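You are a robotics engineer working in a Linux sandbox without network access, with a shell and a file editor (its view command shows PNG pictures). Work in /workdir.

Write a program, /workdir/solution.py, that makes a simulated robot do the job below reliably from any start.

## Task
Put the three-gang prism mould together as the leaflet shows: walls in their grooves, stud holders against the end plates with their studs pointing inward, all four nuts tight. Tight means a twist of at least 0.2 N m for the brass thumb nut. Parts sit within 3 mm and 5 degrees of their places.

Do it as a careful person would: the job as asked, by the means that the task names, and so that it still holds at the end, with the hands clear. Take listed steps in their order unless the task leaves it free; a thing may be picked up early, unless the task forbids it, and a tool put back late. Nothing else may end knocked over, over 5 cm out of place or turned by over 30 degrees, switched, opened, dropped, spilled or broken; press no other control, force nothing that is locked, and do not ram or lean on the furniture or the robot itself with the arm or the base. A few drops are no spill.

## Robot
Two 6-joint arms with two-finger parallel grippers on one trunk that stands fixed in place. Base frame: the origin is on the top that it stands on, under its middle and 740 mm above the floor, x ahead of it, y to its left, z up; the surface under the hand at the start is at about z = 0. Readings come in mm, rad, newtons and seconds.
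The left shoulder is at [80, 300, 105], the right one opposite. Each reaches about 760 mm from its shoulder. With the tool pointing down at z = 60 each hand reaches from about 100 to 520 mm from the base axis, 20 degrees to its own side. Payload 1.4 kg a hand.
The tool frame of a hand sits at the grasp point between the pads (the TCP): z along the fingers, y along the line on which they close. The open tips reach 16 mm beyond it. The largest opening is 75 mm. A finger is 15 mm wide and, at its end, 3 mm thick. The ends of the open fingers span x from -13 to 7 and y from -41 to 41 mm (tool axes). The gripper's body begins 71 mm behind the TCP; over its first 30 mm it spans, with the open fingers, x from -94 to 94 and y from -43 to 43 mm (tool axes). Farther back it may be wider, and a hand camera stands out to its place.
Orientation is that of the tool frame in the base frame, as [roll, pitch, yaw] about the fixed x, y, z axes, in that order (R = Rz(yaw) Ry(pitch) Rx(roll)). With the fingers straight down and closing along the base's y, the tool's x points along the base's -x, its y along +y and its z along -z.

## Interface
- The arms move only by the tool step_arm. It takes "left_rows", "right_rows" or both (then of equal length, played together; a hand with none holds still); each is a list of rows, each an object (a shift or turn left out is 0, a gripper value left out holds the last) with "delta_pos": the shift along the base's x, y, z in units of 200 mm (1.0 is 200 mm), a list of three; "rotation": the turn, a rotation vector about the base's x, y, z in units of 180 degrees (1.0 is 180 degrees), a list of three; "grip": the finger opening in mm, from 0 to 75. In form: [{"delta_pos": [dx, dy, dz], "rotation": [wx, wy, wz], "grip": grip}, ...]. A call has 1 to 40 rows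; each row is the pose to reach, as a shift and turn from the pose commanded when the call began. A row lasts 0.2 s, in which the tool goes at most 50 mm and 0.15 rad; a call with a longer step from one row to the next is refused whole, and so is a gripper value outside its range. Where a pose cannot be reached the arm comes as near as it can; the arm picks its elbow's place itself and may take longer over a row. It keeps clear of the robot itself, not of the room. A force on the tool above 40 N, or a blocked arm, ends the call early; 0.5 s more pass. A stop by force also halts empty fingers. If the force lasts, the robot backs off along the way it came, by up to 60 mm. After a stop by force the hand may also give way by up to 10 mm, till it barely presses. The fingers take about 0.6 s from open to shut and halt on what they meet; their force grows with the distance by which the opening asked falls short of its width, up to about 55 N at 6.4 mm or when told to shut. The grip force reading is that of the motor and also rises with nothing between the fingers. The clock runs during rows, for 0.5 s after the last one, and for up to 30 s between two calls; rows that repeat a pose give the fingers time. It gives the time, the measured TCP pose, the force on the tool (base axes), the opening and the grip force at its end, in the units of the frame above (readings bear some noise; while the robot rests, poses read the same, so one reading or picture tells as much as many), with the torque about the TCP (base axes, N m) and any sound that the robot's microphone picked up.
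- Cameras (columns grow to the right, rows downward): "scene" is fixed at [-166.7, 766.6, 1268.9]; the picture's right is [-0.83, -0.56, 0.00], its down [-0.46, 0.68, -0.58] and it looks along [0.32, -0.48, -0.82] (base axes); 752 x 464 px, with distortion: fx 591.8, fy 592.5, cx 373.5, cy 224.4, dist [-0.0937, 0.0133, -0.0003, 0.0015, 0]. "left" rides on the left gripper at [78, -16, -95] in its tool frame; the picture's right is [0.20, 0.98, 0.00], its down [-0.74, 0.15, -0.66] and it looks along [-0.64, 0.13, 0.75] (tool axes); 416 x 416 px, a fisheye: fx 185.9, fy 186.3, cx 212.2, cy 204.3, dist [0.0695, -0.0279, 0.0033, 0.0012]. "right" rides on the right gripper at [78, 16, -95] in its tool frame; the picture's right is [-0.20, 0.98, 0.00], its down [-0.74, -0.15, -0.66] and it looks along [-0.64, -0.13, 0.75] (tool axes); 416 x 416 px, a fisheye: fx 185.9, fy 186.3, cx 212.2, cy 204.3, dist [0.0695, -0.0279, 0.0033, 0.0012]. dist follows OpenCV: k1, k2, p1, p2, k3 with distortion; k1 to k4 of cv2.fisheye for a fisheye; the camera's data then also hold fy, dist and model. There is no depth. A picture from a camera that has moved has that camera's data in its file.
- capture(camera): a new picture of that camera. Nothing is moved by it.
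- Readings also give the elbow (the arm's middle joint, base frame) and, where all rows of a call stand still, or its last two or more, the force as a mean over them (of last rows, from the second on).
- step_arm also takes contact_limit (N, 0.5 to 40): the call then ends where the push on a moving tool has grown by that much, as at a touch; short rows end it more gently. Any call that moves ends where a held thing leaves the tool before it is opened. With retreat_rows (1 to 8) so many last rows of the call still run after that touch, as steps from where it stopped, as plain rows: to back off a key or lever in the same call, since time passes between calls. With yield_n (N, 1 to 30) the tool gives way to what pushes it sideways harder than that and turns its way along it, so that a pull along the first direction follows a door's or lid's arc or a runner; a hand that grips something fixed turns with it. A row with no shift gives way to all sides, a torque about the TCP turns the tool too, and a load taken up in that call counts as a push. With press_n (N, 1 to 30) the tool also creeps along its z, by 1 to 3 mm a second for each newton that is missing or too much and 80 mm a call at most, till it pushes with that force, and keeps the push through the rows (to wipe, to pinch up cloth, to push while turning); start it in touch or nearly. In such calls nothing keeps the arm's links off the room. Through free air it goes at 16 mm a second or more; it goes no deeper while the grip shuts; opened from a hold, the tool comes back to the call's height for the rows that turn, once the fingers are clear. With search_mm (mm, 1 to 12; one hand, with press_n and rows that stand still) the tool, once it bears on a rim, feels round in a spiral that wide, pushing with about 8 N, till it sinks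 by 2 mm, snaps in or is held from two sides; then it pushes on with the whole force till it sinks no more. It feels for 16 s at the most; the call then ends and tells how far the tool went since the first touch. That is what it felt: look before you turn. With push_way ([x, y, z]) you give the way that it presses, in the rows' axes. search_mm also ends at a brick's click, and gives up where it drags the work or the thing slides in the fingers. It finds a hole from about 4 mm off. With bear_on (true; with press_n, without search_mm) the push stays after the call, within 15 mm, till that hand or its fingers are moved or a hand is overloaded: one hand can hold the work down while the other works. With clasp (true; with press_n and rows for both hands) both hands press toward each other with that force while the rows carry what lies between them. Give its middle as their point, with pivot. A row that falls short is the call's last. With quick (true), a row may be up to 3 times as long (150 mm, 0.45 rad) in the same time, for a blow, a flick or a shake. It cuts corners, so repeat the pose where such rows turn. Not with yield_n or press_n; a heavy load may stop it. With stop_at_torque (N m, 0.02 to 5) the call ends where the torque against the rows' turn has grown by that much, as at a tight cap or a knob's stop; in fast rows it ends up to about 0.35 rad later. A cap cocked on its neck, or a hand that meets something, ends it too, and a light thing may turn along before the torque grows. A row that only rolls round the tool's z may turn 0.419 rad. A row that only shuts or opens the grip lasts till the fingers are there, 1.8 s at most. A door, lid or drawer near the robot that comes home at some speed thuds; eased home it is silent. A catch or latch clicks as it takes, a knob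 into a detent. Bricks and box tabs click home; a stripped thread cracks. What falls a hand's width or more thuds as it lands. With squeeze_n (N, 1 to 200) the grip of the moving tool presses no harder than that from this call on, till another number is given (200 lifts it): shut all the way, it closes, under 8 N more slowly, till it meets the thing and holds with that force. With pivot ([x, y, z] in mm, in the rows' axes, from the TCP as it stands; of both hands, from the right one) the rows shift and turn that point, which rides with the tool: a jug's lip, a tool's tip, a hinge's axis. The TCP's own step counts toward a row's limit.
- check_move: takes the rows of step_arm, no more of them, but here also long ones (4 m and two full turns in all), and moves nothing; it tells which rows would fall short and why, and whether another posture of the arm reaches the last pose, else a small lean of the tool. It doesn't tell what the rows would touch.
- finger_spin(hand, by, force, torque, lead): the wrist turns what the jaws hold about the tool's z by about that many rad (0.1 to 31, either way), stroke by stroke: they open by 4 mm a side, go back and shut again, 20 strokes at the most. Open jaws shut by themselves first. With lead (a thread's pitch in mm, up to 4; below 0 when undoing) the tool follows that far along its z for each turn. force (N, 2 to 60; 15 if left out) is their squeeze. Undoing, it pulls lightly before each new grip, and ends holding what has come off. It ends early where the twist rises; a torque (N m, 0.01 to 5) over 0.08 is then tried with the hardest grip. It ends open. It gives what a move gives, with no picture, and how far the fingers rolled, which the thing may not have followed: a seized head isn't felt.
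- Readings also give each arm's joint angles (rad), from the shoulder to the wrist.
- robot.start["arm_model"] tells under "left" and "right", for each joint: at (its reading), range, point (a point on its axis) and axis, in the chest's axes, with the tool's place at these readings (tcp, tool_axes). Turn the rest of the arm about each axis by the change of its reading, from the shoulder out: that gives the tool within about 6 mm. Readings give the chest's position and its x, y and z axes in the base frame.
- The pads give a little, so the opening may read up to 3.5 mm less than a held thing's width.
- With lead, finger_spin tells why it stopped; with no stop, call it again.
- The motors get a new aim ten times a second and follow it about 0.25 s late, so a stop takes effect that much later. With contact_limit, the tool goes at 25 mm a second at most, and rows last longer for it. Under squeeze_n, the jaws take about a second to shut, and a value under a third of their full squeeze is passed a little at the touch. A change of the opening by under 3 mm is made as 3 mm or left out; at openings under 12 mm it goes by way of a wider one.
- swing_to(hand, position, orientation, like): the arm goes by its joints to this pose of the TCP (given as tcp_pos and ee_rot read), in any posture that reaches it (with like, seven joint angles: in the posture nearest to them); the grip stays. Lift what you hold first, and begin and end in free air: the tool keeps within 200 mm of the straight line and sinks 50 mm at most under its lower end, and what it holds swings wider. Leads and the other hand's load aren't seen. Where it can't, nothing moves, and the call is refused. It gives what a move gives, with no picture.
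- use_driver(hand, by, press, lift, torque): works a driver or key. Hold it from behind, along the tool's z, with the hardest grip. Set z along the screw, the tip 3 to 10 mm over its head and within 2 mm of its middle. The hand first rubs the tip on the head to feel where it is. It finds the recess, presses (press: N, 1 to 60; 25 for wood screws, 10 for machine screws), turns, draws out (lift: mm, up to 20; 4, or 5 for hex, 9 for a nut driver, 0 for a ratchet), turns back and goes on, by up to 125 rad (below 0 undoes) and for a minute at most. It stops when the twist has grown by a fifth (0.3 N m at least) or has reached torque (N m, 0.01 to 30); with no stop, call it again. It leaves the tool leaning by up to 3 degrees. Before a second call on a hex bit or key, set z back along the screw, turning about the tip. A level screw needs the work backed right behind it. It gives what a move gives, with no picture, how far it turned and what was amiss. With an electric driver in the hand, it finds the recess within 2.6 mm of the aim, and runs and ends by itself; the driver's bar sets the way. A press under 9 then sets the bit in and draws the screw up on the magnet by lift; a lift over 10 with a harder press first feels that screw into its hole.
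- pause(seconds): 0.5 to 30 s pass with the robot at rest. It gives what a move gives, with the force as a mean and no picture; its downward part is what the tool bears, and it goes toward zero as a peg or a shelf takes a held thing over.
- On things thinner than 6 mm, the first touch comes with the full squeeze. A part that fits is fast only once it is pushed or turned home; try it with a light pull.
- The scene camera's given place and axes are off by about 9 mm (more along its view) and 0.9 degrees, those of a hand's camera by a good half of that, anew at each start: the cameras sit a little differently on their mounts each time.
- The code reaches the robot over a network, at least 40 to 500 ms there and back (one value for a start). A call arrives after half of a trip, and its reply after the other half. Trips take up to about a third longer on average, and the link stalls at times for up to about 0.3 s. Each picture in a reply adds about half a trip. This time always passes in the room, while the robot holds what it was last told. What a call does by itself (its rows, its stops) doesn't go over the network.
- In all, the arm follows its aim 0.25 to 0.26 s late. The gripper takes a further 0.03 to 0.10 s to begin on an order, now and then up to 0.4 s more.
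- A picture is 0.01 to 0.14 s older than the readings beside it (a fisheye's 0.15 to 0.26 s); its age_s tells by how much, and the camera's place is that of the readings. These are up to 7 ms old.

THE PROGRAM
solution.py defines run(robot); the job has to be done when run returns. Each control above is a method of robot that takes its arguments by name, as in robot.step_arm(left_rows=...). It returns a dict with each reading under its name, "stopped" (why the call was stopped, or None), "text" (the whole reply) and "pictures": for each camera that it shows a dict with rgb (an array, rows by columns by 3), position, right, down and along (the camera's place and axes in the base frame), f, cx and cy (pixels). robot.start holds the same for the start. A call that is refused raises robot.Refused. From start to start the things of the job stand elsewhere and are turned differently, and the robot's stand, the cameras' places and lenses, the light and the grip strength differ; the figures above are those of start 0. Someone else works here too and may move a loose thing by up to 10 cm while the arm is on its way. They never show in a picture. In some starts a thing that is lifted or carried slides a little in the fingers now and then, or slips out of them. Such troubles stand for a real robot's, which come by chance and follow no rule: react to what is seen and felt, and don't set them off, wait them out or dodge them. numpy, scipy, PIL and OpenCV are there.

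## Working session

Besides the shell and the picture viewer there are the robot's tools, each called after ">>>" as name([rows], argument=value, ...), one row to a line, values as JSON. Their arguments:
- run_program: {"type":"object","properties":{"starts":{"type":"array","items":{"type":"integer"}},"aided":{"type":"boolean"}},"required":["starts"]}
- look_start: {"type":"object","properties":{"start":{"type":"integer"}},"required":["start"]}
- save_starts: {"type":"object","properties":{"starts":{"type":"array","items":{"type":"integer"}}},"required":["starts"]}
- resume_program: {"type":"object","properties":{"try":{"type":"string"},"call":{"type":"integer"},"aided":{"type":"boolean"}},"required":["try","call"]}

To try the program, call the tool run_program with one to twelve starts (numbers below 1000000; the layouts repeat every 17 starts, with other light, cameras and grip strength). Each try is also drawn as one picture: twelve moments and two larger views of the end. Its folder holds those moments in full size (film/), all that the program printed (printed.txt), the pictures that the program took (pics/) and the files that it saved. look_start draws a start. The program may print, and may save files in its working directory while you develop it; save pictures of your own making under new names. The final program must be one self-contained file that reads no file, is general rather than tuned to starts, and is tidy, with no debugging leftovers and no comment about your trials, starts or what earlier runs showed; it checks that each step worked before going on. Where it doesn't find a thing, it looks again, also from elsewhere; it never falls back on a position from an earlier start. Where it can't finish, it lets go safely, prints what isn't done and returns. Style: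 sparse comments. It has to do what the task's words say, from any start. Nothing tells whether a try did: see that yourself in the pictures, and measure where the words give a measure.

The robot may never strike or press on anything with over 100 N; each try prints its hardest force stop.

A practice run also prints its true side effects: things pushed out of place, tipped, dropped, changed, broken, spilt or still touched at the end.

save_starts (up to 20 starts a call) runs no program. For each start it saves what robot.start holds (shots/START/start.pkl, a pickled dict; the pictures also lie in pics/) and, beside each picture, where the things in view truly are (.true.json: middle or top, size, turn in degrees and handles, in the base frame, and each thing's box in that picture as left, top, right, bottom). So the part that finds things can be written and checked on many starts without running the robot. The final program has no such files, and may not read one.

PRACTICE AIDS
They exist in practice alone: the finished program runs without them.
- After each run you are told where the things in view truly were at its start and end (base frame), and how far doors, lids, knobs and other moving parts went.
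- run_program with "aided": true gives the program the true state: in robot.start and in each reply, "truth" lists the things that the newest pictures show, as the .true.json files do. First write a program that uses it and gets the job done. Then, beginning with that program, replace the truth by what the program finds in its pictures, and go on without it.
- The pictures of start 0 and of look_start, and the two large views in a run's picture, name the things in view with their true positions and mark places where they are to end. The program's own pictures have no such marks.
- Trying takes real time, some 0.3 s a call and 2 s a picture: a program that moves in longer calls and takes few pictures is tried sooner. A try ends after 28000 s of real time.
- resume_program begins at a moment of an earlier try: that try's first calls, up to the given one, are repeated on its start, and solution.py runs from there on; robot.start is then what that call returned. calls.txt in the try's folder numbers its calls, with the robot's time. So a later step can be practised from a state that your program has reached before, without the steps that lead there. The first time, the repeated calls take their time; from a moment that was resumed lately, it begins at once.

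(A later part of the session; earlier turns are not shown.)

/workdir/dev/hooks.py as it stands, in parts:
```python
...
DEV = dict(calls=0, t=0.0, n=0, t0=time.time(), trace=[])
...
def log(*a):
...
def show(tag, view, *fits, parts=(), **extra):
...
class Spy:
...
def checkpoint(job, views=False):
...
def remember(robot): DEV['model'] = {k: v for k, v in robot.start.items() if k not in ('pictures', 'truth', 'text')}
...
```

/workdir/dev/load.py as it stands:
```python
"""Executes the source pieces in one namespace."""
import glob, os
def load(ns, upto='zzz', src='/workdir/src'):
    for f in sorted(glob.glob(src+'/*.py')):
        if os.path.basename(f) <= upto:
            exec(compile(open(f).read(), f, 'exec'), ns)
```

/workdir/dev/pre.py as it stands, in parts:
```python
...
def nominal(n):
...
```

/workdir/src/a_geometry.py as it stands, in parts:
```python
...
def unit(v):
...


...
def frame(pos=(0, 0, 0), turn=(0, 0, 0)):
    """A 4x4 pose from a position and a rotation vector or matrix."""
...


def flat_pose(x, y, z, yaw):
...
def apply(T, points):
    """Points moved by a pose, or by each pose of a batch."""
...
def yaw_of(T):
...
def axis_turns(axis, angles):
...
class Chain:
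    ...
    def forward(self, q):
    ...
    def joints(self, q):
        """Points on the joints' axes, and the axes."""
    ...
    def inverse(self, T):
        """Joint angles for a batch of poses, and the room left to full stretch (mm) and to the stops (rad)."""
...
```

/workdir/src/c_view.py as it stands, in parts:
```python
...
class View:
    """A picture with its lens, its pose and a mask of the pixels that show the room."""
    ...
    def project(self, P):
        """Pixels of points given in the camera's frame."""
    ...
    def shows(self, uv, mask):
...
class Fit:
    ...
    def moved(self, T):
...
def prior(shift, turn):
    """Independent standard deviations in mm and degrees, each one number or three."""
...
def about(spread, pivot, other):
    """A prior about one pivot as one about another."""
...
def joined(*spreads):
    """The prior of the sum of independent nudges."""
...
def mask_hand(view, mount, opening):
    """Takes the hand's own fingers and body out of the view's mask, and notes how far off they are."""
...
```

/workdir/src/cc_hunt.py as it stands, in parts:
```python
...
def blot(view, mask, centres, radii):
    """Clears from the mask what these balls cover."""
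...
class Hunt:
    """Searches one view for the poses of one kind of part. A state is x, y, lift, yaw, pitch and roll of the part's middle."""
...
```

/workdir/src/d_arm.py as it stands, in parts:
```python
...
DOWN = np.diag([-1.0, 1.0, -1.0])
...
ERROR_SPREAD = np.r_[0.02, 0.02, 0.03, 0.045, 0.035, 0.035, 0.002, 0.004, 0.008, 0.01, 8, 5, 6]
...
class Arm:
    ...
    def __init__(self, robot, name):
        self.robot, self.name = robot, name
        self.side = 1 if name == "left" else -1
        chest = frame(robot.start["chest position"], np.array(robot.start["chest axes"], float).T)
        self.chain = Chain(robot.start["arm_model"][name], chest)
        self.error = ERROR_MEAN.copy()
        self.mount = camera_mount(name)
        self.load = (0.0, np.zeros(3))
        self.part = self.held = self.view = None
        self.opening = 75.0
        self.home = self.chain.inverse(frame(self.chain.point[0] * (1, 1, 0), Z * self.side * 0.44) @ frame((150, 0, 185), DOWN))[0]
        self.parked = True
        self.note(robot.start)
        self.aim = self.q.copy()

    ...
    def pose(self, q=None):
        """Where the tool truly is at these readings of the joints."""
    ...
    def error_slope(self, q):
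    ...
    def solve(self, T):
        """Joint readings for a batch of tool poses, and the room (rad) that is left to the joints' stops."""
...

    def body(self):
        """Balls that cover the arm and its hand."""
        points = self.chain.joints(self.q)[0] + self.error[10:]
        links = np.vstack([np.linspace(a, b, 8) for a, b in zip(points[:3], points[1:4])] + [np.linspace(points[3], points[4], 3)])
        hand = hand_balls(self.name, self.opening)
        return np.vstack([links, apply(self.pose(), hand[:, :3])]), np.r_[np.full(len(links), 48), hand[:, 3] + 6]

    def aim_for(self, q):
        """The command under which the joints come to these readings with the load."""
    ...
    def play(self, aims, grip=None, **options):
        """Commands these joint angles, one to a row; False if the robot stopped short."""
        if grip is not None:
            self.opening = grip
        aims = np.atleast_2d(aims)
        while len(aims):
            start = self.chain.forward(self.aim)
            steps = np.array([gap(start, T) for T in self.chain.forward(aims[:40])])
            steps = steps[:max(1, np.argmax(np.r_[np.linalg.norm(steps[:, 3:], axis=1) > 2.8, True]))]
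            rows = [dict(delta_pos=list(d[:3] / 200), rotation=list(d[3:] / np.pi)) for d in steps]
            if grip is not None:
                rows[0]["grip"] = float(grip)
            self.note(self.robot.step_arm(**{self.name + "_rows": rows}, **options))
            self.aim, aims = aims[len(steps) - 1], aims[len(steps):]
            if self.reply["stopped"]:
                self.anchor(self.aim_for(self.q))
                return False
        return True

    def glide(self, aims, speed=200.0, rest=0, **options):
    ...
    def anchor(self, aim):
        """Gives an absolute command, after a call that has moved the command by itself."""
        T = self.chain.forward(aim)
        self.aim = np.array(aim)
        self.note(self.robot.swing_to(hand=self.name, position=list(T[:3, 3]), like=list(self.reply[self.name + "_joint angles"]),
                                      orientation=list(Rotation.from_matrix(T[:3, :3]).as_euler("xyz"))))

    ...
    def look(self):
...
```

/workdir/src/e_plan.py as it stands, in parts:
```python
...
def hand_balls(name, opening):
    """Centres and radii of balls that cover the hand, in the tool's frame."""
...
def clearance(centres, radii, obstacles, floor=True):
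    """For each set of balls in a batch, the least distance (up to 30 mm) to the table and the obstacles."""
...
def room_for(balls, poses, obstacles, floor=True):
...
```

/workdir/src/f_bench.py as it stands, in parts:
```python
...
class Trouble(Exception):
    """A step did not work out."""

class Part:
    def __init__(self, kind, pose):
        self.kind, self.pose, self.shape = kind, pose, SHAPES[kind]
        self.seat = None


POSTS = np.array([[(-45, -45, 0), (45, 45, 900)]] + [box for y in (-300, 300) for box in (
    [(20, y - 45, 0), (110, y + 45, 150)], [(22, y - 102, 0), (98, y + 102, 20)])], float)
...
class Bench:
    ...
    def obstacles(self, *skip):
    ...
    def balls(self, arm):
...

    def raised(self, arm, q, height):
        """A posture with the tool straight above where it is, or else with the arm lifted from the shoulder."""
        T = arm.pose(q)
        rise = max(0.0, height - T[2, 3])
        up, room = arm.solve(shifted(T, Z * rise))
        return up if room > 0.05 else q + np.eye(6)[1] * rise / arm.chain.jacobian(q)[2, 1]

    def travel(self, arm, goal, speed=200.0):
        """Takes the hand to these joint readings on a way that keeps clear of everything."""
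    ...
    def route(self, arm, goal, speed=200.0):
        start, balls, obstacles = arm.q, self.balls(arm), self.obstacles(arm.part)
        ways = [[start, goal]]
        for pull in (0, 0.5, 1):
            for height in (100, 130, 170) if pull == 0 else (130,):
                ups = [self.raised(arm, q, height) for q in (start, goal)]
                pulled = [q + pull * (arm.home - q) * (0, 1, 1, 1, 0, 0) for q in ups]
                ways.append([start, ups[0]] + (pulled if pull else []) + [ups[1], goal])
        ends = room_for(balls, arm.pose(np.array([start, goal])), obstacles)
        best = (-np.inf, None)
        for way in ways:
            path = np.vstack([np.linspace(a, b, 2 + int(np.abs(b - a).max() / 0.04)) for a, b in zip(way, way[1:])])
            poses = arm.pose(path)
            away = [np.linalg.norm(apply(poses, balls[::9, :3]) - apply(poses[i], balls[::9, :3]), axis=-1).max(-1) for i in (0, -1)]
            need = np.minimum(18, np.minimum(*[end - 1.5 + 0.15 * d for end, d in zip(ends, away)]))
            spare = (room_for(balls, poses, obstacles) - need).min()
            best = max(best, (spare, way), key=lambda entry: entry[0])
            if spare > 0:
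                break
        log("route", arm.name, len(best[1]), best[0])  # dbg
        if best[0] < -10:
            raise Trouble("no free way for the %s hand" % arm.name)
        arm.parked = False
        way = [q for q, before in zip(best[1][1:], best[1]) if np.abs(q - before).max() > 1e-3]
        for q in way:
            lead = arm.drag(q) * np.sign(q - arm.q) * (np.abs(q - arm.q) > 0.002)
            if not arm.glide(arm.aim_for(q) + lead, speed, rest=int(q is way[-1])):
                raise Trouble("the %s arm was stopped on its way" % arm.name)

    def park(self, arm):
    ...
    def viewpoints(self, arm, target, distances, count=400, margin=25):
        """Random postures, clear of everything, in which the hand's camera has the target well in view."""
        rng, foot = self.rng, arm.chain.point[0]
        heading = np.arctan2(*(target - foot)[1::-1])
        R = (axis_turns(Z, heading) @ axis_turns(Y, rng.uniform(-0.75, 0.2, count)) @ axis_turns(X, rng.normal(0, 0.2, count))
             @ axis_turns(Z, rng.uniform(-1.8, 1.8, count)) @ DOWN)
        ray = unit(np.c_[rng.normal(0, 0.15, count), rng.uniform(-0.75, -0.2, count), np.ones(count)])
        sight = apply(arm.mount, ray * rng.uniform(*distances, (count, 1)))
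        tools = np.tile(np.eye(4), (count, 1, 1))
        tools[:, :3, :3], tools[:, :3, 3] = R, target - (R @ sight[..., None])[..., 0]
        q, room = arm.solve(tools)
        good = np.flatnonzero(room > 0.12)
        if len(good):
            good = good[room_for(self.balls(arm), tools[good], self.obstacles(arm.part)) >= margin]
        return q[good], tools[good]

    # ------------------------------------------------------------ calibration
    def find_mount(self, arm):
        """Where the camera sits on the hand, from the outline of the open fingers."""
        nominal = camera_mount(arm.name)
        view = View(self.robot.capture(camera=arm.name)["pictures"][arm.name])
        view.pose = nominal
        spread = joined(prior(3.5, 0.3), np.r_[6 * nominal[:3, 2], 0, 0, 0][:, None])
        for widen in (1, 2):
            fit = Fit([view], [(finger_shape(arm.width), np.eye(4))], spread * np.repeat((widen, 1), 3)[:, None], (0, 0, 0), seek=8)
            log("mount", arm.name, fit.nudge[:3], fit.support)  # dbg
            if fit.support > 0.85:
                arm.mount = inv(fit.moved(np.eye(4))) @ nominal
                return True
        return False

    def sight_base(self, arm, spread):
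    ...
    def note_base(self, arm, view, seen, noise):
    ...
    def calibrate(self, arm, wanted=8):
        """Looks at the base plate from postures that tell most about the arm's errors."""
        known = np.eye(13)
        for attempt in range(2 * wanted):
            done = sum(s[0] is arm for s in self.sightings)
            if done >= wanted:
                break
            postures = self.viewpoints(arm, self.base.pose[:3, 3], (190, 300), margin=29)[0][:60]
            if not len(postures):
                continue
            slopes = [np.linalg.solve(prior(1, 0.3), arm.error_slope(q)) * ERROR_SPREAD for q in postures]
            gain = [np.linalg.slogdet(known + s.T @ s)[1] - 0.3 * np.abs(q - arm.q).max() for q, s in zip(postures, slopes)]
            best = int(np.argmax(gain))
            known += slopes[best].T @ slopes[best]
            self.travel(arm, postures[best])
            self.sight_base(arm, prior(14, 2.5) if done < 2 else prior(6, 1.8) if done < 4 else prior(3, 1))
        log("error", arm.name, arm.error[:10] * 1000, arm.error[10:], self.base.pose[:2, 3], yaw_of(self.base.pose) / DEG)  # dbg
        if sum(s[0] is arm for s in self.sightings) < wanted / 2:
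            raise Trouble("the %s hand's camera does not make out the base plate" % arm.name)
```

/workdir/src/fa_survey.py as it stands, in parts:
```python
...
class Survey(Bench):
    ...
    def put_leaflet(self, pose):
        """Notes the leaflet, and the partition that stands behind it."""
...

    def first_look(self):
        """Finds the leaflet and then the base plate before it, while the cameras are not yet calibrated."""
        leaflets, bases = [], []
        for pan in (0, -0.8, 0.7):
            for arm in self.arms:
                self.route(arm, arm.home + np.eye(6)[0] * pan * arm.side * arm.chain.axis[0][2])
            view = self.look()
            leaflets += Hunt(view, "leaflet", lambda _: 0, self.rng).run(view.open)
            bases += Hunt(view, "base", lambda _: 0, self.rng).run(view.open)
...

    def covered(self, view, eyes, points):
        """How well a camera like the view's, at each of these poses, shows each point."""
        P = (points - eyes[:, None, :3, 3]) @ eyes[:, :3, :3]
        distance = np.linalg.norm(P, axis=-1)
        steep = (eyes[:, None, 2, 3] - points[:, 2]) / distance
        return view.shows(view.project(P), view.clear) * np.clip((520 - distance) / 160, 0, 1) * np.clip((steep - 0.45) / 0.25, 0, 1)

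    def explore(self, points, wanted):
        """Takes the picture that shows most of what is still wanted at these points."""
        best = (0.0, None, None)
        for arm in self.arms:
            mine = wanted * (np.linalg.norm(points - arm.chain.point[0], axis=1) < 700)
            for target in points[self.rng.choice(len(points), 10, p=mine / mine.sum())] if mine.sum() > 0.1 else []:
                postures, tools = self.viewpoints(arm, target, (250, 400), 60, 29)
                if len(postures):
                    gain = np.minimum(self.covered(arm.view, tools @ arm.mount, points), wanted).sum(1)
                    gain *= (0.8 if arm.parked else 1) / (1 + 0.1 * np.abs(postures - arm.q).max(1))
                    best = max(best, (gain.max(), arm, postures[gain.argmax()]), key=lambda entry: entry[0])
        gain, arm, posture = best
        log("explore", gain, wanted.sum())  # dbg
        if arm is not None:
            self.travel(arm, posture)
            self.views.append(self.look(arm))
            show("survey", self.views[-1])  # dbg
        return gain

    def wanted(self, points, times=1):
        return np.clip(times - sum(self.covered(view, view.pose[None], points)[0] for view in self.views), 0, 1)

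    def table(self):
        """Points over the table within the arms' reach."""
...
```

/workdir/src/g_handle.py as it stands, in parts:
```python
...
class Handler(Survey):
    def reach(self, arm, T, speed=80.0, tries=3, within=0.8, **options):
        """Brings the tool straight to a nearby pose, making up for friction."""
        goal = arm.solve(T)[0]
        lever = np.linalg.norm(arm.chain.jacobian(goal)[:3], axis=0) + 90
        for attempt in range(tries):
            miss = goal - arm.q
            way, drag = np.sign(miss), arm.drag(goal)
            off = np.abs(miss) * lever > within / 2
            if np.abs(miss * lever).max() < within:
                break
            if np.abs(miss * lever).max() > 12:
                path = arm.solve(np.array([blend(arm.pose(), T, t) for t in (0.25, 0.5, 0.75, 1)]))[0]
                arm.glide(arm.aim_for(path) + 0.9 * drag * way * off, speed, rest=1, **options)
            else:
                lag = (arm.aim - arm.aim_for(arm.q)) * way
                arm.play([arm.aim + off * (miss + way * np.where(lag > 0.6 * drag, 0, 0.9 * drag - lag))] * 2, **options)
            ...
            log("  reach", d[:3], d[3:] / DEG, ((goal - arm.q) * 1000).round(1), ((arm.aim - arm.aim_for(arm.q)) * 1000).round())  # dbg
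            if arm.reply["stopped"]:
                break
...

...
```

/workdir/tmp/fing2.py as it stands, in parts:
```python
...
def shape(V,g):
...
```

View /workdir/tmp/a.png

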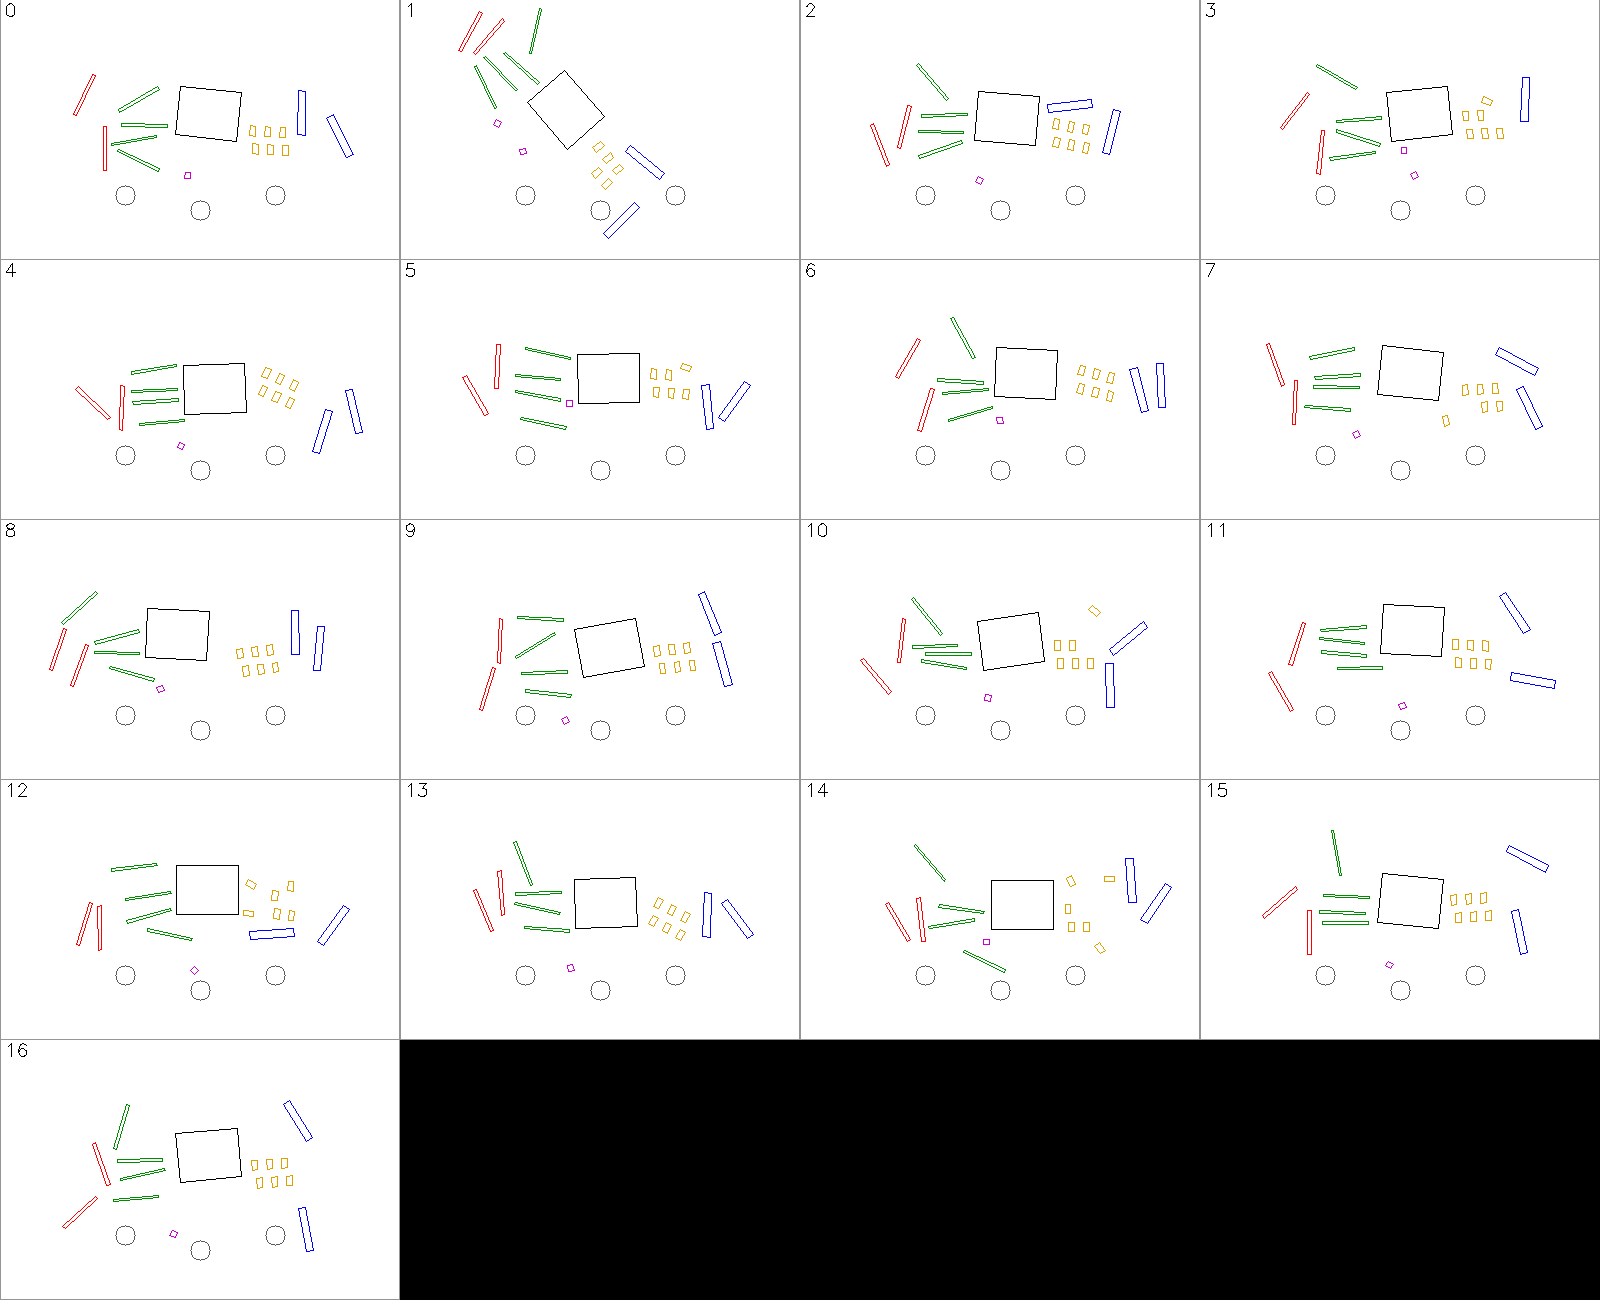

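```bash
cd /workdir && python3 - <<'E'
exec(open('/workdir/dev/pre.py').read())
st=pickle.load(open('shots/0/start.pkl','rb'))
for k,v in st['arm_model']['left'].items(): print(k,v)
class R: start=st
a=Arm(R,'left'); print(a.home, a.chain.straight, a.chain.range)
for r,z,t in [(150,180,.45),(150,170,.3),(160,150,.3),(170,150,.2),(150,140,.2),(130,180,.6),(140,150,.3),(170,130,.0)]:
    T=frame(a.chain.point[0]*(1,1,0))@frame((r,0,z),rot(-t*Y)@DOWN); q,s,room=a.chain.inverse(T)
    b=hand_balls('left',75); P=apply(T,b[:,:3]); print(r,z,t,q,round(float(room),2),'rmax',(np.linalg.norm((P-a.chain.point[0])[:,:2],axis=1)+b[:,3]).max().round(),'zmin',(P[:,2]-b[:,3]).min().round(), a.chain.joints(q)[0][2].round())
E
grep -h TEXT runs/027_start*/log.txt runs/026*/log.txt | cut -c1-330 | head -30
```

```text
at [0.0103, 0.44244, 0.0, 1.32889, 1.3816, 1.56364, 0.00995]
range [[-2.58309, 3.01942], [-1.53589, 2.05949], [0.0, 0.0], [0.03491, 3.05433], [-1.53589, 1.53589], [0.03491, 3.10669], [-2.05949, 2.05949]]
point [[60.0, 300.0, -40.9], [80.0, 299.8, 0.0], [80.0, 299.8, 0.0], [193.0, 298.6, 238.6], [445.1, 296.0, 248.6], [483.7, 295.6, 174.2], [443.8, 295.8, 139.3]]
axis [[0.0, 0.0, -1.0], [0.0103, 0.9999, 0.0], [0.0, 0.0, 0.0], [0.0103, 0.9999, 0.0], [0.0103, 0.9999, 0.0], [0.9999, -0.0103, -0.0113], [0.0113, 0.007, 0.9999]]
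slides [False, False, False, False, False, False, False]
tcp [398.3, 294.9, 8.8]
tool_axes [[-0.9999, 0.0003, 0.0113], [0.0002, 1.0, -0.007], [-0.0113, -0.007, -0.9999]]
[-0.44 -0.27  1.81  1.59  1.57 -0.  ] 0.2400615287532213 [[-2.58  3.02]
 [-1.54  2.06]
 [ 0.03  3.05]
 [-1.54  1.54]
 [ 0.03  3.11]
 [-2.06  2.06]]
150 180 0.45 [ 0.   -0.67  2.06  1.31  1.57 -0.  ] 0.23 rmax 212.0 zmin 162.0 [-84. 300. 311.]
150 170 0.3 [ 0.   -0.55  2.03  1.36  1.57 -0.  ] 0.17 rmax 227.0 zmin 152.0 [-57. 300. 330.]
160 150 0.3 [ 0.   -0.53  2.1   1.27  1.57 -0.  ] 0.26 rmax 237.0 zmin 132.0 [-54. 300. 333.]
170 150 0.2 [ 0.   -0.4   2.03  1.31  1.57 -0.  ] 0.22 rmax 256.0 zmin 133.0 [-22. 300. 348.]
150 140 0.2 [ 0.   -0.48  2.11  1.31  1.57 -0.  ] 0.22 rmax 236.0 zmin 123.0 [-43. 300. 339.]
130 180 0.6 [ 0.   -0.89  2.15  1.28  1.57 -0.  ] 0.26 rmax 177.0 zmin 163.0 [-124.  300.  272.]
140 150 0.3 [ 0.   -0.61  2.13  1.32  1.57 -0.  ] 0.22 rmax 217.0 zmin 132.0 [-71. 300. 322.]
170 130 0.0 [ 0.   -0.22  2.    1.36  1.57 -0.  ] 0.17 rmax 276.0 zmin 114.0 [ 22. 300. 363.]
[1 1s] TEXT left hand out of reach, approached as far as the arm can: row 4 (row 4: joint 4 at its end (1 is at the shoulder); short by 12.0 mm and 0.017 rad)
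[3 4s] TEXT right hand out of reach, approached as far as the arm can: row 7 (row 7: joint 4 at its end (1 is at the shoulder); short by 9.0 mm and 0.052 rad)
[12 19s] TEXT right hand out of reach, approached as far as the arm can: row 11 (row 11: joint 4 at its end (1 is at the shoulder); short by 20.0 mm and 0.122 rad)
[15 23s] TEXT the right forearm leant on something, up to 24 N | stops so far: 1 | stopped in row 4 (right hand): the arm was blocked; the commanded pose is now the measured one
[16 24s] TEXT stops so far: 1
[1 2s] TEXT left hand out of reach, approached as far as the arm can: row 6 (row 6: joint 4 at its end (1 is at the shoulder); short by 39.0 mm and 0.07 rad)
[3 4s] TEXT right hand out of reach, approached as far as the arm can: row 6 (row 6: joint 4 at its end (1 is at the shoulder); short by 38.0 mm and 0.087 rad)
[16 28s] TEXT right hand out of reach, approached as far as the arm can: row 12 (row 12: joint 4 at its end (1 is at the shoulder); short by 11.0 mm and 0.017 rad)
[40 78s] TEXT right hand out of reach, approached as far as the arm can: row 15 (row 15: joint 4 at its end (1 is at the shoulder); short by 7.0 mm and 0.052 rad)
[49 95s] TEXT left hand out of reach, approached as far as the arm can: row 11 (row 11: joint 4 at its end (1 is at the shoulder); short by 19.0 mm and 0.052 rad)
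[55 107s] TEXT left hand out of reach, approached as far as the arm can: row 11 (row 11: joint 4 at its end (1 is at the shoulder); short by 7.0 mm and 0.105 rad)
[61 119s] TEXT left hand out of reach, approached as far as the arm can: row 12 (row 12: joint 4 at its end (1 is at the shoulder); short by 6.0 mm and 0.052 rad)
[71 141s] TEXT right hand out of reach, approached as far as the arm can: row 14 (row 14: joint 4 at its end (1 is at the shoulder); short by 20.0 mm and 0.035 rad)
[73 143s] TEXT right hand out of reach, approached as far as the arm can: row 2 (row 2: joint 4 at its end (1 is at the shoulder); short by 31.0 mm and 0.035 rad)
[74 144s] TEXT left hand out of reach, approached as far as the arm can: row 4 (row 4: joint 4 at its end (1 is at the shoulder); short by 4.0 mm and 0.122 rad)
[76 146s] TEXT left hand out of reach, approached as far as the arm can: row 3 (row 3: joint 4 at its end (1 is at the shoulder); short by 11.0 mm and 0.035 rad)
[78 149s] TEXT left hand out of reach, approached as far as the arm can: row 12 (row 12: joint 4 at its end (1 is at the shoulder); short by 6.0 mm and 0.035 rad)
[80 150s] TEXT left hand out of reach, approached as far as the arm can: row 1 (row 1: joint 4 at its end (1 is at the shoulder); short by 8.0 mm and 0.017 rad)
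[82 151s] TEXT left hand out of reach, approached as far as the arm can: row 2 (row 2: the arm would meet the robot's body; short by 8.0 mm and 0.105 rad)
[84 153s] TEXT left hand out of reach, approached as far as the arm can: row 5 (row 5: joint 4 at its end (1 is at the shoulder); short by 3.0 mm and 0.07 rad)
[86 154s] TEXT left hand out of reach, approached as far as the arm can: row 3 (row 3: the arm would meet the robot's body; short by 4.0 mm and 0.087 rad)
[1 2s] TEXT left hand out of reach, approached as far as the arm can: row 6 (row 6: joint 4 at its end (1 is at the shoulder); short by 20.0 mm and 0.035 rad)
[3 4s] TEXT right hand out of reach, approached as far as the arm can: row 6 (row 6: joint 4 at its end (1 is at the shoulder); short by 28.0 mm and 0.052 rad)
[12 15s] TEXT left hand out of reach, approached as far as the arm can: row 8 (row 8: joint 4 at its end (1 is at the shoulder); short by 12.0 mm and 0.122 rad)
[18 26s] TEXT left hand out of reach, approached as far as the arm can: row 13 (row 13: joint 4 at its end (1 is at the shoulder); short by 5.0 mm and 0.035 rad)
[26 38s] TEXT left hand out of reach, approached as far as the arm can: row 8 (row 8: joint 4 at its end (1 is at the shoulder); short by 11.0 mm and 0.017 rad)
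[40 64s] TEXT right hand out of reach, approached as far as the arm can: row 2 (row 2: joint 4 at its end (1 is at the shoulder); short by 7.0 mm and 0.035 rad)
[46 75s] TEXT right hand out of reach, approached as far as the arm can: row 15 (row 15: joint 4 at its end (1 is at the shoulder); short by 12.0 mm and 0.07 rad)
[54 93s] TEXT right hand out of reach, approached as far as the arm can: row 11 (row 11: joint 4 at its end (1 is at the shoulder); short by 17.0 mm and 0.122 rad)
[59 104s] TEXT right hand out of reach, approached as far as the arm can: row 14 (row 14: joint 6 at its end (1 is at the shoulder); short by 7.0 mm and 0.14 rad)
```

```bash
cd /workdir && grep -l "would meet" runs/027*/log.txt; d=$(dirname $(grep -l "would meet" runs/027*/log.txt | head -1)); sed -n '78,88p' $d/calls.txt | cut -c1-260; grep -E "^\[(7[6-9]|8[0-9]) " $d/log.txt | cut -c1-200; python3 - <<'E'
import pickle,glob
print(sorted(glob.glob('/workdir/runs/027_start30/dbg/*survey*.jpg')))
E
```

```text
runs/027_start20/log.txt
78 148.8 s step_arm
79 148.9 s capture
80 149.8 s step_arm
81 149.9 s capture
82 151.1 s step_arm
83 151.2 s capture
84 152.9 s step_arm
85 153.0 s capture
86 154.4 s step_arm
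87 155.3 s step_arm
88 155.4 s capture
[76 146s] TEXT left hand out of reach, approached as far as the arm can: row 3 (row 3: joint 4 at its end (1 is at the shoulder); short by 11.0 mm and 0.035 rad)
[77 146s] explore 28.57 139.41
[77 146s] route left 2 12.00
[78 149s] TEXT left hand out of reach, approached as far as the arm can: row 12 (row 12: joint 4 at its end (1 is at the shoulder); short by 6.0 mm and 0.035 rad)
[79 149s] explore 30.60 115.24
[79 149s] route left 2 12.00
[80 150s] TEXT left hand out of reach, approached as far as the arm can: row 1 (row 1: joint 4 at its end (1 is at the shoulder); short by 8.0 mm and 0.017 rad)
[81 150s] explore 22.13 114.94
[81 150s] route left 2 7.40
[82 151s] TEXT left hand out of reach, approached as far as the arm can: row 2 (row 2: the arm would meet the robot's body; short by 8.0 mm and 0.105 rad)
[83 151s] explore 27.77 114.91
[83 151s] route left 4 -2.09
[84 153s] TEXT left hand out of reach, approached as far as the arm can: row 5 (row 5: joint 4 at its end (1 is at the shoulder); short by 3.0 mm and 0.07 rad)
[85 153s] explore 25.47 109.87
[85 153s] route left 2 7.76
[86 154s] TEXT left hand out of reach, approached as far as the arm can: row 3 (row 3: the arm would meet the robot's body; short by 4.0 mm and 0.087 rad)
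[88 155s] explore 35.13 109.71
[88 155s] route left 2 -13.34
['/workdir/runs/027_start30/dbg/0047_survey.jpg', '/workdir/runs/027_start30/dbg/0050_survey.jpg', '/workdir/runs/027_start30/dbg/0052_survey.jpg', '/workdir/runs/027_start30/dbg/0055_survey.jpg', '/workdir/runs/027_start30/dbg/0057_survey.jpg', '/workdir/runs/027_start30/dbg/0060_survey.jpg', '/workdir/runs/027_start30/dbg/0063_survey.jpg', '/workdir/runs/027_start30/dbg/0065_survey.jpg', '/workdir/runs/027_start30/dbg/0067_survey.jpg', '/workdir/runs/027_start30/dbg/0069_survey.jpg', '/workdir/runs/027_start30/dbg/0071_survey.jpg', '/workdir/runs/027_start30/dbg/0074_survey.jpg', '/workdir/runs/027_start30/dbg/0076_survey.jpg', '/workdir/runs/027_start30/dbg/0079_survey.jpg', '/workdir/runs/027_start30/dbg/0083_survey.jpg', '/workdir/runs/027_start30/dbg/0085_survey.jpg']
```

```bash
cd /workdir && python3 - <<'E'
import re
def sub(path, a, b):
    s=open(path).read(); assert s.count(a)==1,(path,a,s.count(a)); open(path,'w').write(s.replace(a,b))
sub('src/d_arm.py','''frame(self.chain.point[0] * (1, 1, 0), Z * self.side * 0.44) @ frame((150, 0, 185), DOWN))[0]''',
 '''frame(self.chain.point[0] * (1, 1, 0), Z * self.side * 0.7) @ frame((138, 0, 180), rot(-0.55 * Y) @ DOWN))[0]''')
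sub('src/d_arm.py','''    def body(self):
        """Balls that cover the arm and its hand."""
        points = self.chain.joints(self.q)[0] + self.error[10:]
        links = np.vstack([np.linspace(a, b, 8) for a, b in zip(points[:3], points[1:4])] + [np.linspace(points[3], points[4], 3)])
        hand = hand_balls(self.name, self.opening)
        return np.vstack([links, apply(self.pose(), hand[:, :3])]), np.r_[np.full(len(links), 48), hand[:, 3] + 6]
''','''    def bones(self, q):
        """Points along the turntable, the upper arm, the forearm (eight each) and the wrist."""
        points = np.moveaxis(self.chain.joints(q)[0] + self.error[10:], -2, 0)
        return np.concatenate([np.linspace(a, b, n, axis=-2) for a, b, n in zip(points, points[1:], (8, 8, 8, 3))], -2)

    def body(self):
        """Balls that cover the arm and its hand."""
        bones, hand = self.bones(self.q), hand_balls(self.name, self.opening)
        return np.vstack([bones, apply(self.pose(), hand[:, :3])]), np.r_[np.full(len(bones), 48), hand[:, 3] + 6]
''')
sub('src/d_arm.py','''        aims = np.atleast_2d(aims)
        while len(aims):
            start = self.chain.forward(self.aim)
            steps = np.array([gap(start, T) for T in self.chain.forward(aims[:40])])
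            steps = steps[:max(1, np.argmax(np.r_[np.linalg.norm(steps[:, 3:], axis=1) > 2.8, True]))]
''','''        aims = np.clip(np.atleast_2d(aims), *(self.chain.range + (0.01, -0.01)).T)
        while len(aims):
            start = self.chain.forward(self.aim)
            steps = np.array([gap(start, T) for T in self.chain.forward(aims[:40])])
            for step, before in zip(steps[1:, 3:], steps[:, 3:]):
                step -= 2 * np.pi * unit(step) * (np.linalg.norm(step - before) > np.pi)
''')
sub('src/d_arm.py','''            if self.reply["stopped"]:
                self.anchor(self.aim_for(self.q))
                return False
        return True
''','''            self.stopped = self.reply["stopped"] or "out of reach" in self.reply["text"]
            if self.stopped:
                self.anchor(self.aim_for(self.q))
                return False
        return True
''')
sub('src/d_arm.py','''        self.parked = True
''','''        self.parked, self.stopped = True, False
''')
sub('src/d_arm.py','''        T = self.chain.forward(aim)
        self.aim = np.array(aim)
''','''        self.aim = np.clip(aim, *(self.chain.range + (0.01, -0.01)).T)
        T = self.chain.forward(self.aim)
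''')
sub('src/g_handle.py','if arm.reply["stopped"]:','if arm.stopped:')
sub('src/f_bench.py','''    def raised(self, arm, q, height):''','''    def elbow_room(self, arm, q):
        """For each posture, the least gap of the arm to the mast and the partition, and of the hand to its own arm."""
        bones = arm.bones(q)
        hand = hand_balls(arm.name, arm.opening)[-22:]
        own = np.linalg.norm(apply(arm.pose(q), hand[:, :3])[:, :, None] - bones[:, None, 4:15], axis=-1) - hand[:, 3:] - 42
        return np.minimum(clearance(bones[:, 8:], 40, [(POSTS[:1], np.eye(4))] + self.fixtures[1:]), own.min((1, 2)))

    def raised(self, arm, q, height):''')
sub('src/f_bench.py','''            spare = (room_for(balls, poses, obstacles) - need).min()
''','''            spare = min((room_for(balls, poses, obstacles) - need).min(), self.elbow_room(arm, path).min() + 8)
''')
sub('src/f_bench.py','''        if best[0] < -10:
            raise Trouble("no free way for the %s hand" % arm.name)
''','''        if best[0] < -8:
            raise Blocked("there is no free way for the %s hand" % arm.name)
''')
sub('src/f_bench.py','''class Part:''','''class Blocked(Trouble):
    """A move was not begun, for want of room."""


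class Part:''')
sub('src/f_bench.py','''            good = good[room_for(self.balls(arm), tools[good], self.obstacles(arm.part)) >= margin]
        return q[good], tools[good]
''','''            good = good[(room_for(self.balls(arm), tools[good], self.obstacles(arm.part)) >= margin) & (self.elbow_room(arm, q[good]) > 15)]
        return q[good], tools[good]

    def in_view(self, arm, tools, points):
        """Which points the hand's camera would show from each of these poses of the tool."""
        eyes = tools @ arm.mount
        return arm.view.shows(arm.view.project((points - eyes[:, None, :3, 3]) @ eyes[:, :3, :3]), arm.view.clear)

    def visit(self, arm, postures):
        """Goes to the first of these postures that has a free way to it, and gives its number."""
        for i, posture in enumerate(postures[:6]):
            try:
                self.travel(arm, posture)
                return i
            except Blocked:
                continue
''')
sub('src/f_bench.py','''            postures = self.viewpoints(arm, self.base.pose[:3, 3], (190, 300), margin=29)[0][:60]
            if not len(postures):
                continue
            slopes = [np.linalg.solve(prior(1, 0.3), arm.error_slope(q)) * ERROR_SPREAD for q in postures]
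            gain = [np.linalg.slogdet(known + s.T @ s)[1] - 0.3 * np.abs(q - arm.q).max() for q, s in zip(postures, slopes)]
            best = int(np.argmax(gain))
            known += slopes[best].T @ slopes[best]
            self.travel(arm, postures[best])
            self.sight_base(arm, prior(14, 2.5) if done < 2 else prior(6, 1.8) if done < 4 else prior(3, 1))
''','''            postures, tools = self.viewpoints(arm, self.base.pose[:3, 3], (190, 300) if done else (260, 340), 600, 29)
            shown = self.in_view(arm, tools, apply(self.base.pose, self.base.shape.samples[::9, 0] * (1.15, 1.15, 1))).mean(1)
            postures = postures[np.argsort(-shown)[:max(3, len(shown) * (done + 1) // (done + 4))]]
            postures = self.rng.permutation(postures)[:60]
            slopes = np.array([np.linalg.solve(prior(1, 0.3), arm.error_slope(q)) * ERROR_SPREAD for q in postures])
            order = np.argsort([0.3 * np.abs(q - arm.q).max() - np.linalg.slogdet(known + s.T @ s)[1] for q, s in zip(postures, slopes)])
            taken = self.visit(arm, postures[order])
            if taken is not None:
                known += slopes[order[taken]].T @ slopes[order[taken]]
                self.sight_base(arm, prior(14, 2.5) if done < 2 else prior(6, 1.8) if done < 4 else prior(3, 1))
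''')
sub('src/f_bench.py','''        view = View(self.robot.capture(camera=arm.name)["pictures"][arm.name])
        view.pose = nominal
''','''        view = View(self.robot.capture(camera=arm.name)["pictures"][arm.name])
        view.pose = nominal
''')
sub('src/f_bench.py','''                arm.mount = inv(fit.moved(np.eye(4))) @ nominal
                return True
''','''                arm.mount, arm.view = inv(fit.moved(np.eye(4))) @ nominal, view
                mask_hand(view, arm.mount, arm.width)
                return True
''')
s=open('src/fa_survey.py').read()
a=s.index('    def first_look(self):'); b=s.index('    def covered(')
s=s[:a]+'''    def fold_up(self):
        """Draws both arms in and finds where their cameras sit."""
        for arm in self.arms:
            self.route(arm, np.r_[arm.q[0], arm.home[1:]])
            found = self.find_mount(arm)
            for pan in (0.5, -0.4, 1):
                if not found:
                    self.route(arm, arm.home * (pan, 1, 1, 1, 1, 1))
                    found = self.find_mount(arm)
            self.park(arm)
            if not found:
                raise Trouble("the %s hand's camera does not make out its fingers" % arm.name)

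    def overview(self):
        """Notes the leaflet from the scene camera's pictures, and gives the likely poses of the base plate."""
        found = dict(leaflet=[], base=[])
        for pan in (1, -0.7, 0.2):
            for arm in self.arms:
                self.route(arm, arm.home * (pan, 1, 1, 1, 1, 1))
            view = self.look()
            for kind, entries in found.items():
                for _, T in Hunt(view, kind, lambda _: 0, self.rng).run(view.open, count=5000)[:5]:
                    fit = Fit([view], [(SHAPES[kind], T)], prior((12, 12, 4), (1, 1, 3)), T[:3, 3])
                    entries.append((fit.merit * min(fit.seen / 60, 1), fit.moved(T)))
                entries.sort(key=lambda entry: -entry[0])
                log(kind, [(round(s, 2), *T[:2, 3].round()) for s, T in entries[:4]])  # dbg
            show("first", view, parts=[(SHAPES[k], e[0][1]) for k, e in found.items()])  # dbg
            if all(entries and entries[0][0] > 0.5 for entries in found.values()):
                break
        for arm in self.arms:
            self.park(arm)
        if not found["leaflet"]:
            raise Trouble("the leaflet is not to be seen")
        self.put_leaflet(found["leaflet"][0][1])
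        return [T for _, T in found["base"]]

    def find_base(self, guesses):
        """Finds the base plate before the leaflet with a hand's camera, while that is not yet calibrated."""
        leaflet = self.parts[0].pose
        self.unseen.append((SHAPES["leaflet"].boxes + [[(-25, 0, 0), (25, 25, 25)]], leaflet))
        ahead = apply(self.fixtures[1][1], (0, -215, 0))
        guesses = [T for T in guesses if np.linalg.norm(T[:3, 3] - ahead) < 170][:2]
        for attempt in range(6):
            target = guesses[0][:3, 3] if guesses and attempt < 4 else ahead
            arm = sorted(self.arms, key=lambda arm: -arm.side * target[1])[attempt % 2]
            postures, tools = self.viewpoints(arm, target, (270, 350), 1500, 29)
            shown = self.in_view(arm, tools, target + 170 * axis_turns(Z, np.arange(24) * np.pi / 12) @ X).mean(1)
            aside = np.linalg.norm(((tools @ arm.mount)[:, :3, 3] - target)[:, :2], axis=1)
            if self.visit(arm, postures[np.argsort(aside / 500 - shown)]) is None:
                continue
            view, tool = self.look(arm), arm.pose()[:3, 3]
            near = view.open - blot(view, view.open.copy(), target[None], 110)
            hunted = Hunt(view, "base", lambda _: -20, self.rng).run(near, 1, (25, 0.04, 0.04))[:3]
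            fits = [(Fit([view], [(SHAPES["base"], T)], prior(10, 2.5), T[:3, 3], seek=4), T) for _, T in hunted]
            fits += [(Fit([view], [(SHAPES["base"], T)], joined(about(prior(8, 2.5), tool, T[:3, 3]), prior((14, 14, 0), (0, 0, 2))), T[:3, 3], seek=6), T)
                     for T in guesses]
            fit, T = max(fits, key=lambda entry: entry[0].merit * min(entry[0].seen, 100), default=(None, None))
            log("base", [(round(f.support, 2), round(f.seen), *f.moved(T)[:3, 3].round()) for f, T in fits])  # dbg
            show("first", view, fit)  # dbg
            if fit and fit.support > 0.75 and fit.seen > 60:
                T = fit.moved(T)
                T = T @ frame(turn=Z * np.pi * (T[1, 0] < 0))
                self.base = Part("base", flat_pose(T[0, 3], T[1, 3], 0, yaw_of(T)))
                self.parts.append(self.base)
                self.note_base(arm, view, T, prior(3, 0.7) ** 2)
                return
        raise Trouble("the base plate is not to be seen")

'''+s[b:]
a=s.index('    def explore('); b=s.index('    def wanted(')
s=s[:a]+'''    def explore(self, points, wanted):
        """Takes the picture that shows most of what is still wanted at these points."""
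        options = []
        for arm in self.arms:
            mine = wanted * (np.linalg.norm(points - arm.chain.point[0], axis=1) < 750)
            for target in points[self.rng.choice(len(points), 10, p=mine / mine.sum())] if mine.sum() > 0.1 else []:
                postures, tools = self.viewpoints(arm, target, (250, 420), 60, 29)
                if len(postures):
                    gain = np.minimum(self.covered(arm.view, tools @ arm.mount, points), wanted).sum(1)
                    gain *= (0.75 if arm.parked else 1) / (1 + 0.1 * np.abs(postures - arm.q).max(1))
                    options.append((gain.max(), arm, postures[gain.argmax()]))
        for gain, arm, posture in sorted(options, key=lambda entry: -entry[0])[:4]:
            if self.visit(arm, [posture]) is not None:
                self.views.append(self.look(arm))
                log("explore", gain, wanted.sum())  # dbg
                show("survey", self.views[-1])  # dbg
                return gain
        return 0.0

'''+s[b:]
open('src/fa_survey.py','w').write(s)
E
cat > solution.py <<'E'
exec(open('/workdir/dev/phys.py').read())
def run(robot):
    remember(robot); b = Handler(Spy(robot))
    b.fold_up()
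    b.find_base(b.overview())
    for a in sorted(b.arms, key=lambda a: a.parked): b.calibrate(a)
    P = b.table()
    for k in range(16):
        if b.explore(P, b.wanted(P)) < 4: break
    for a in b.arms: b.park(a)
    b.views.append(b.look()); checkpoint(b, True); log('cpu', time.process_time(), time.time() - DEV['t0'])
E
python3 - <<'E'
exec(open('/workdir/dev/phys.py').read())
class R: start=pickle.load(open('/workdir/shots/0/start.pkl','rb'))
b=Handler(R); a=b.arms[0]; print(a.home, b.elbow_room(a,np.array([a.home,a.q])), hand_balls('left',75)[-23:].shape, a.solve(a.pose(a.home)))
E
```

```text
[-0.7  -0.81  2.12  1.28  1.57 -0.  ] [ 6.94 30.  ] (23, 4) (array([-0.7 , -0.81,  2.12,  1.28,  1.57, -0.  ]), array(0.25))
```

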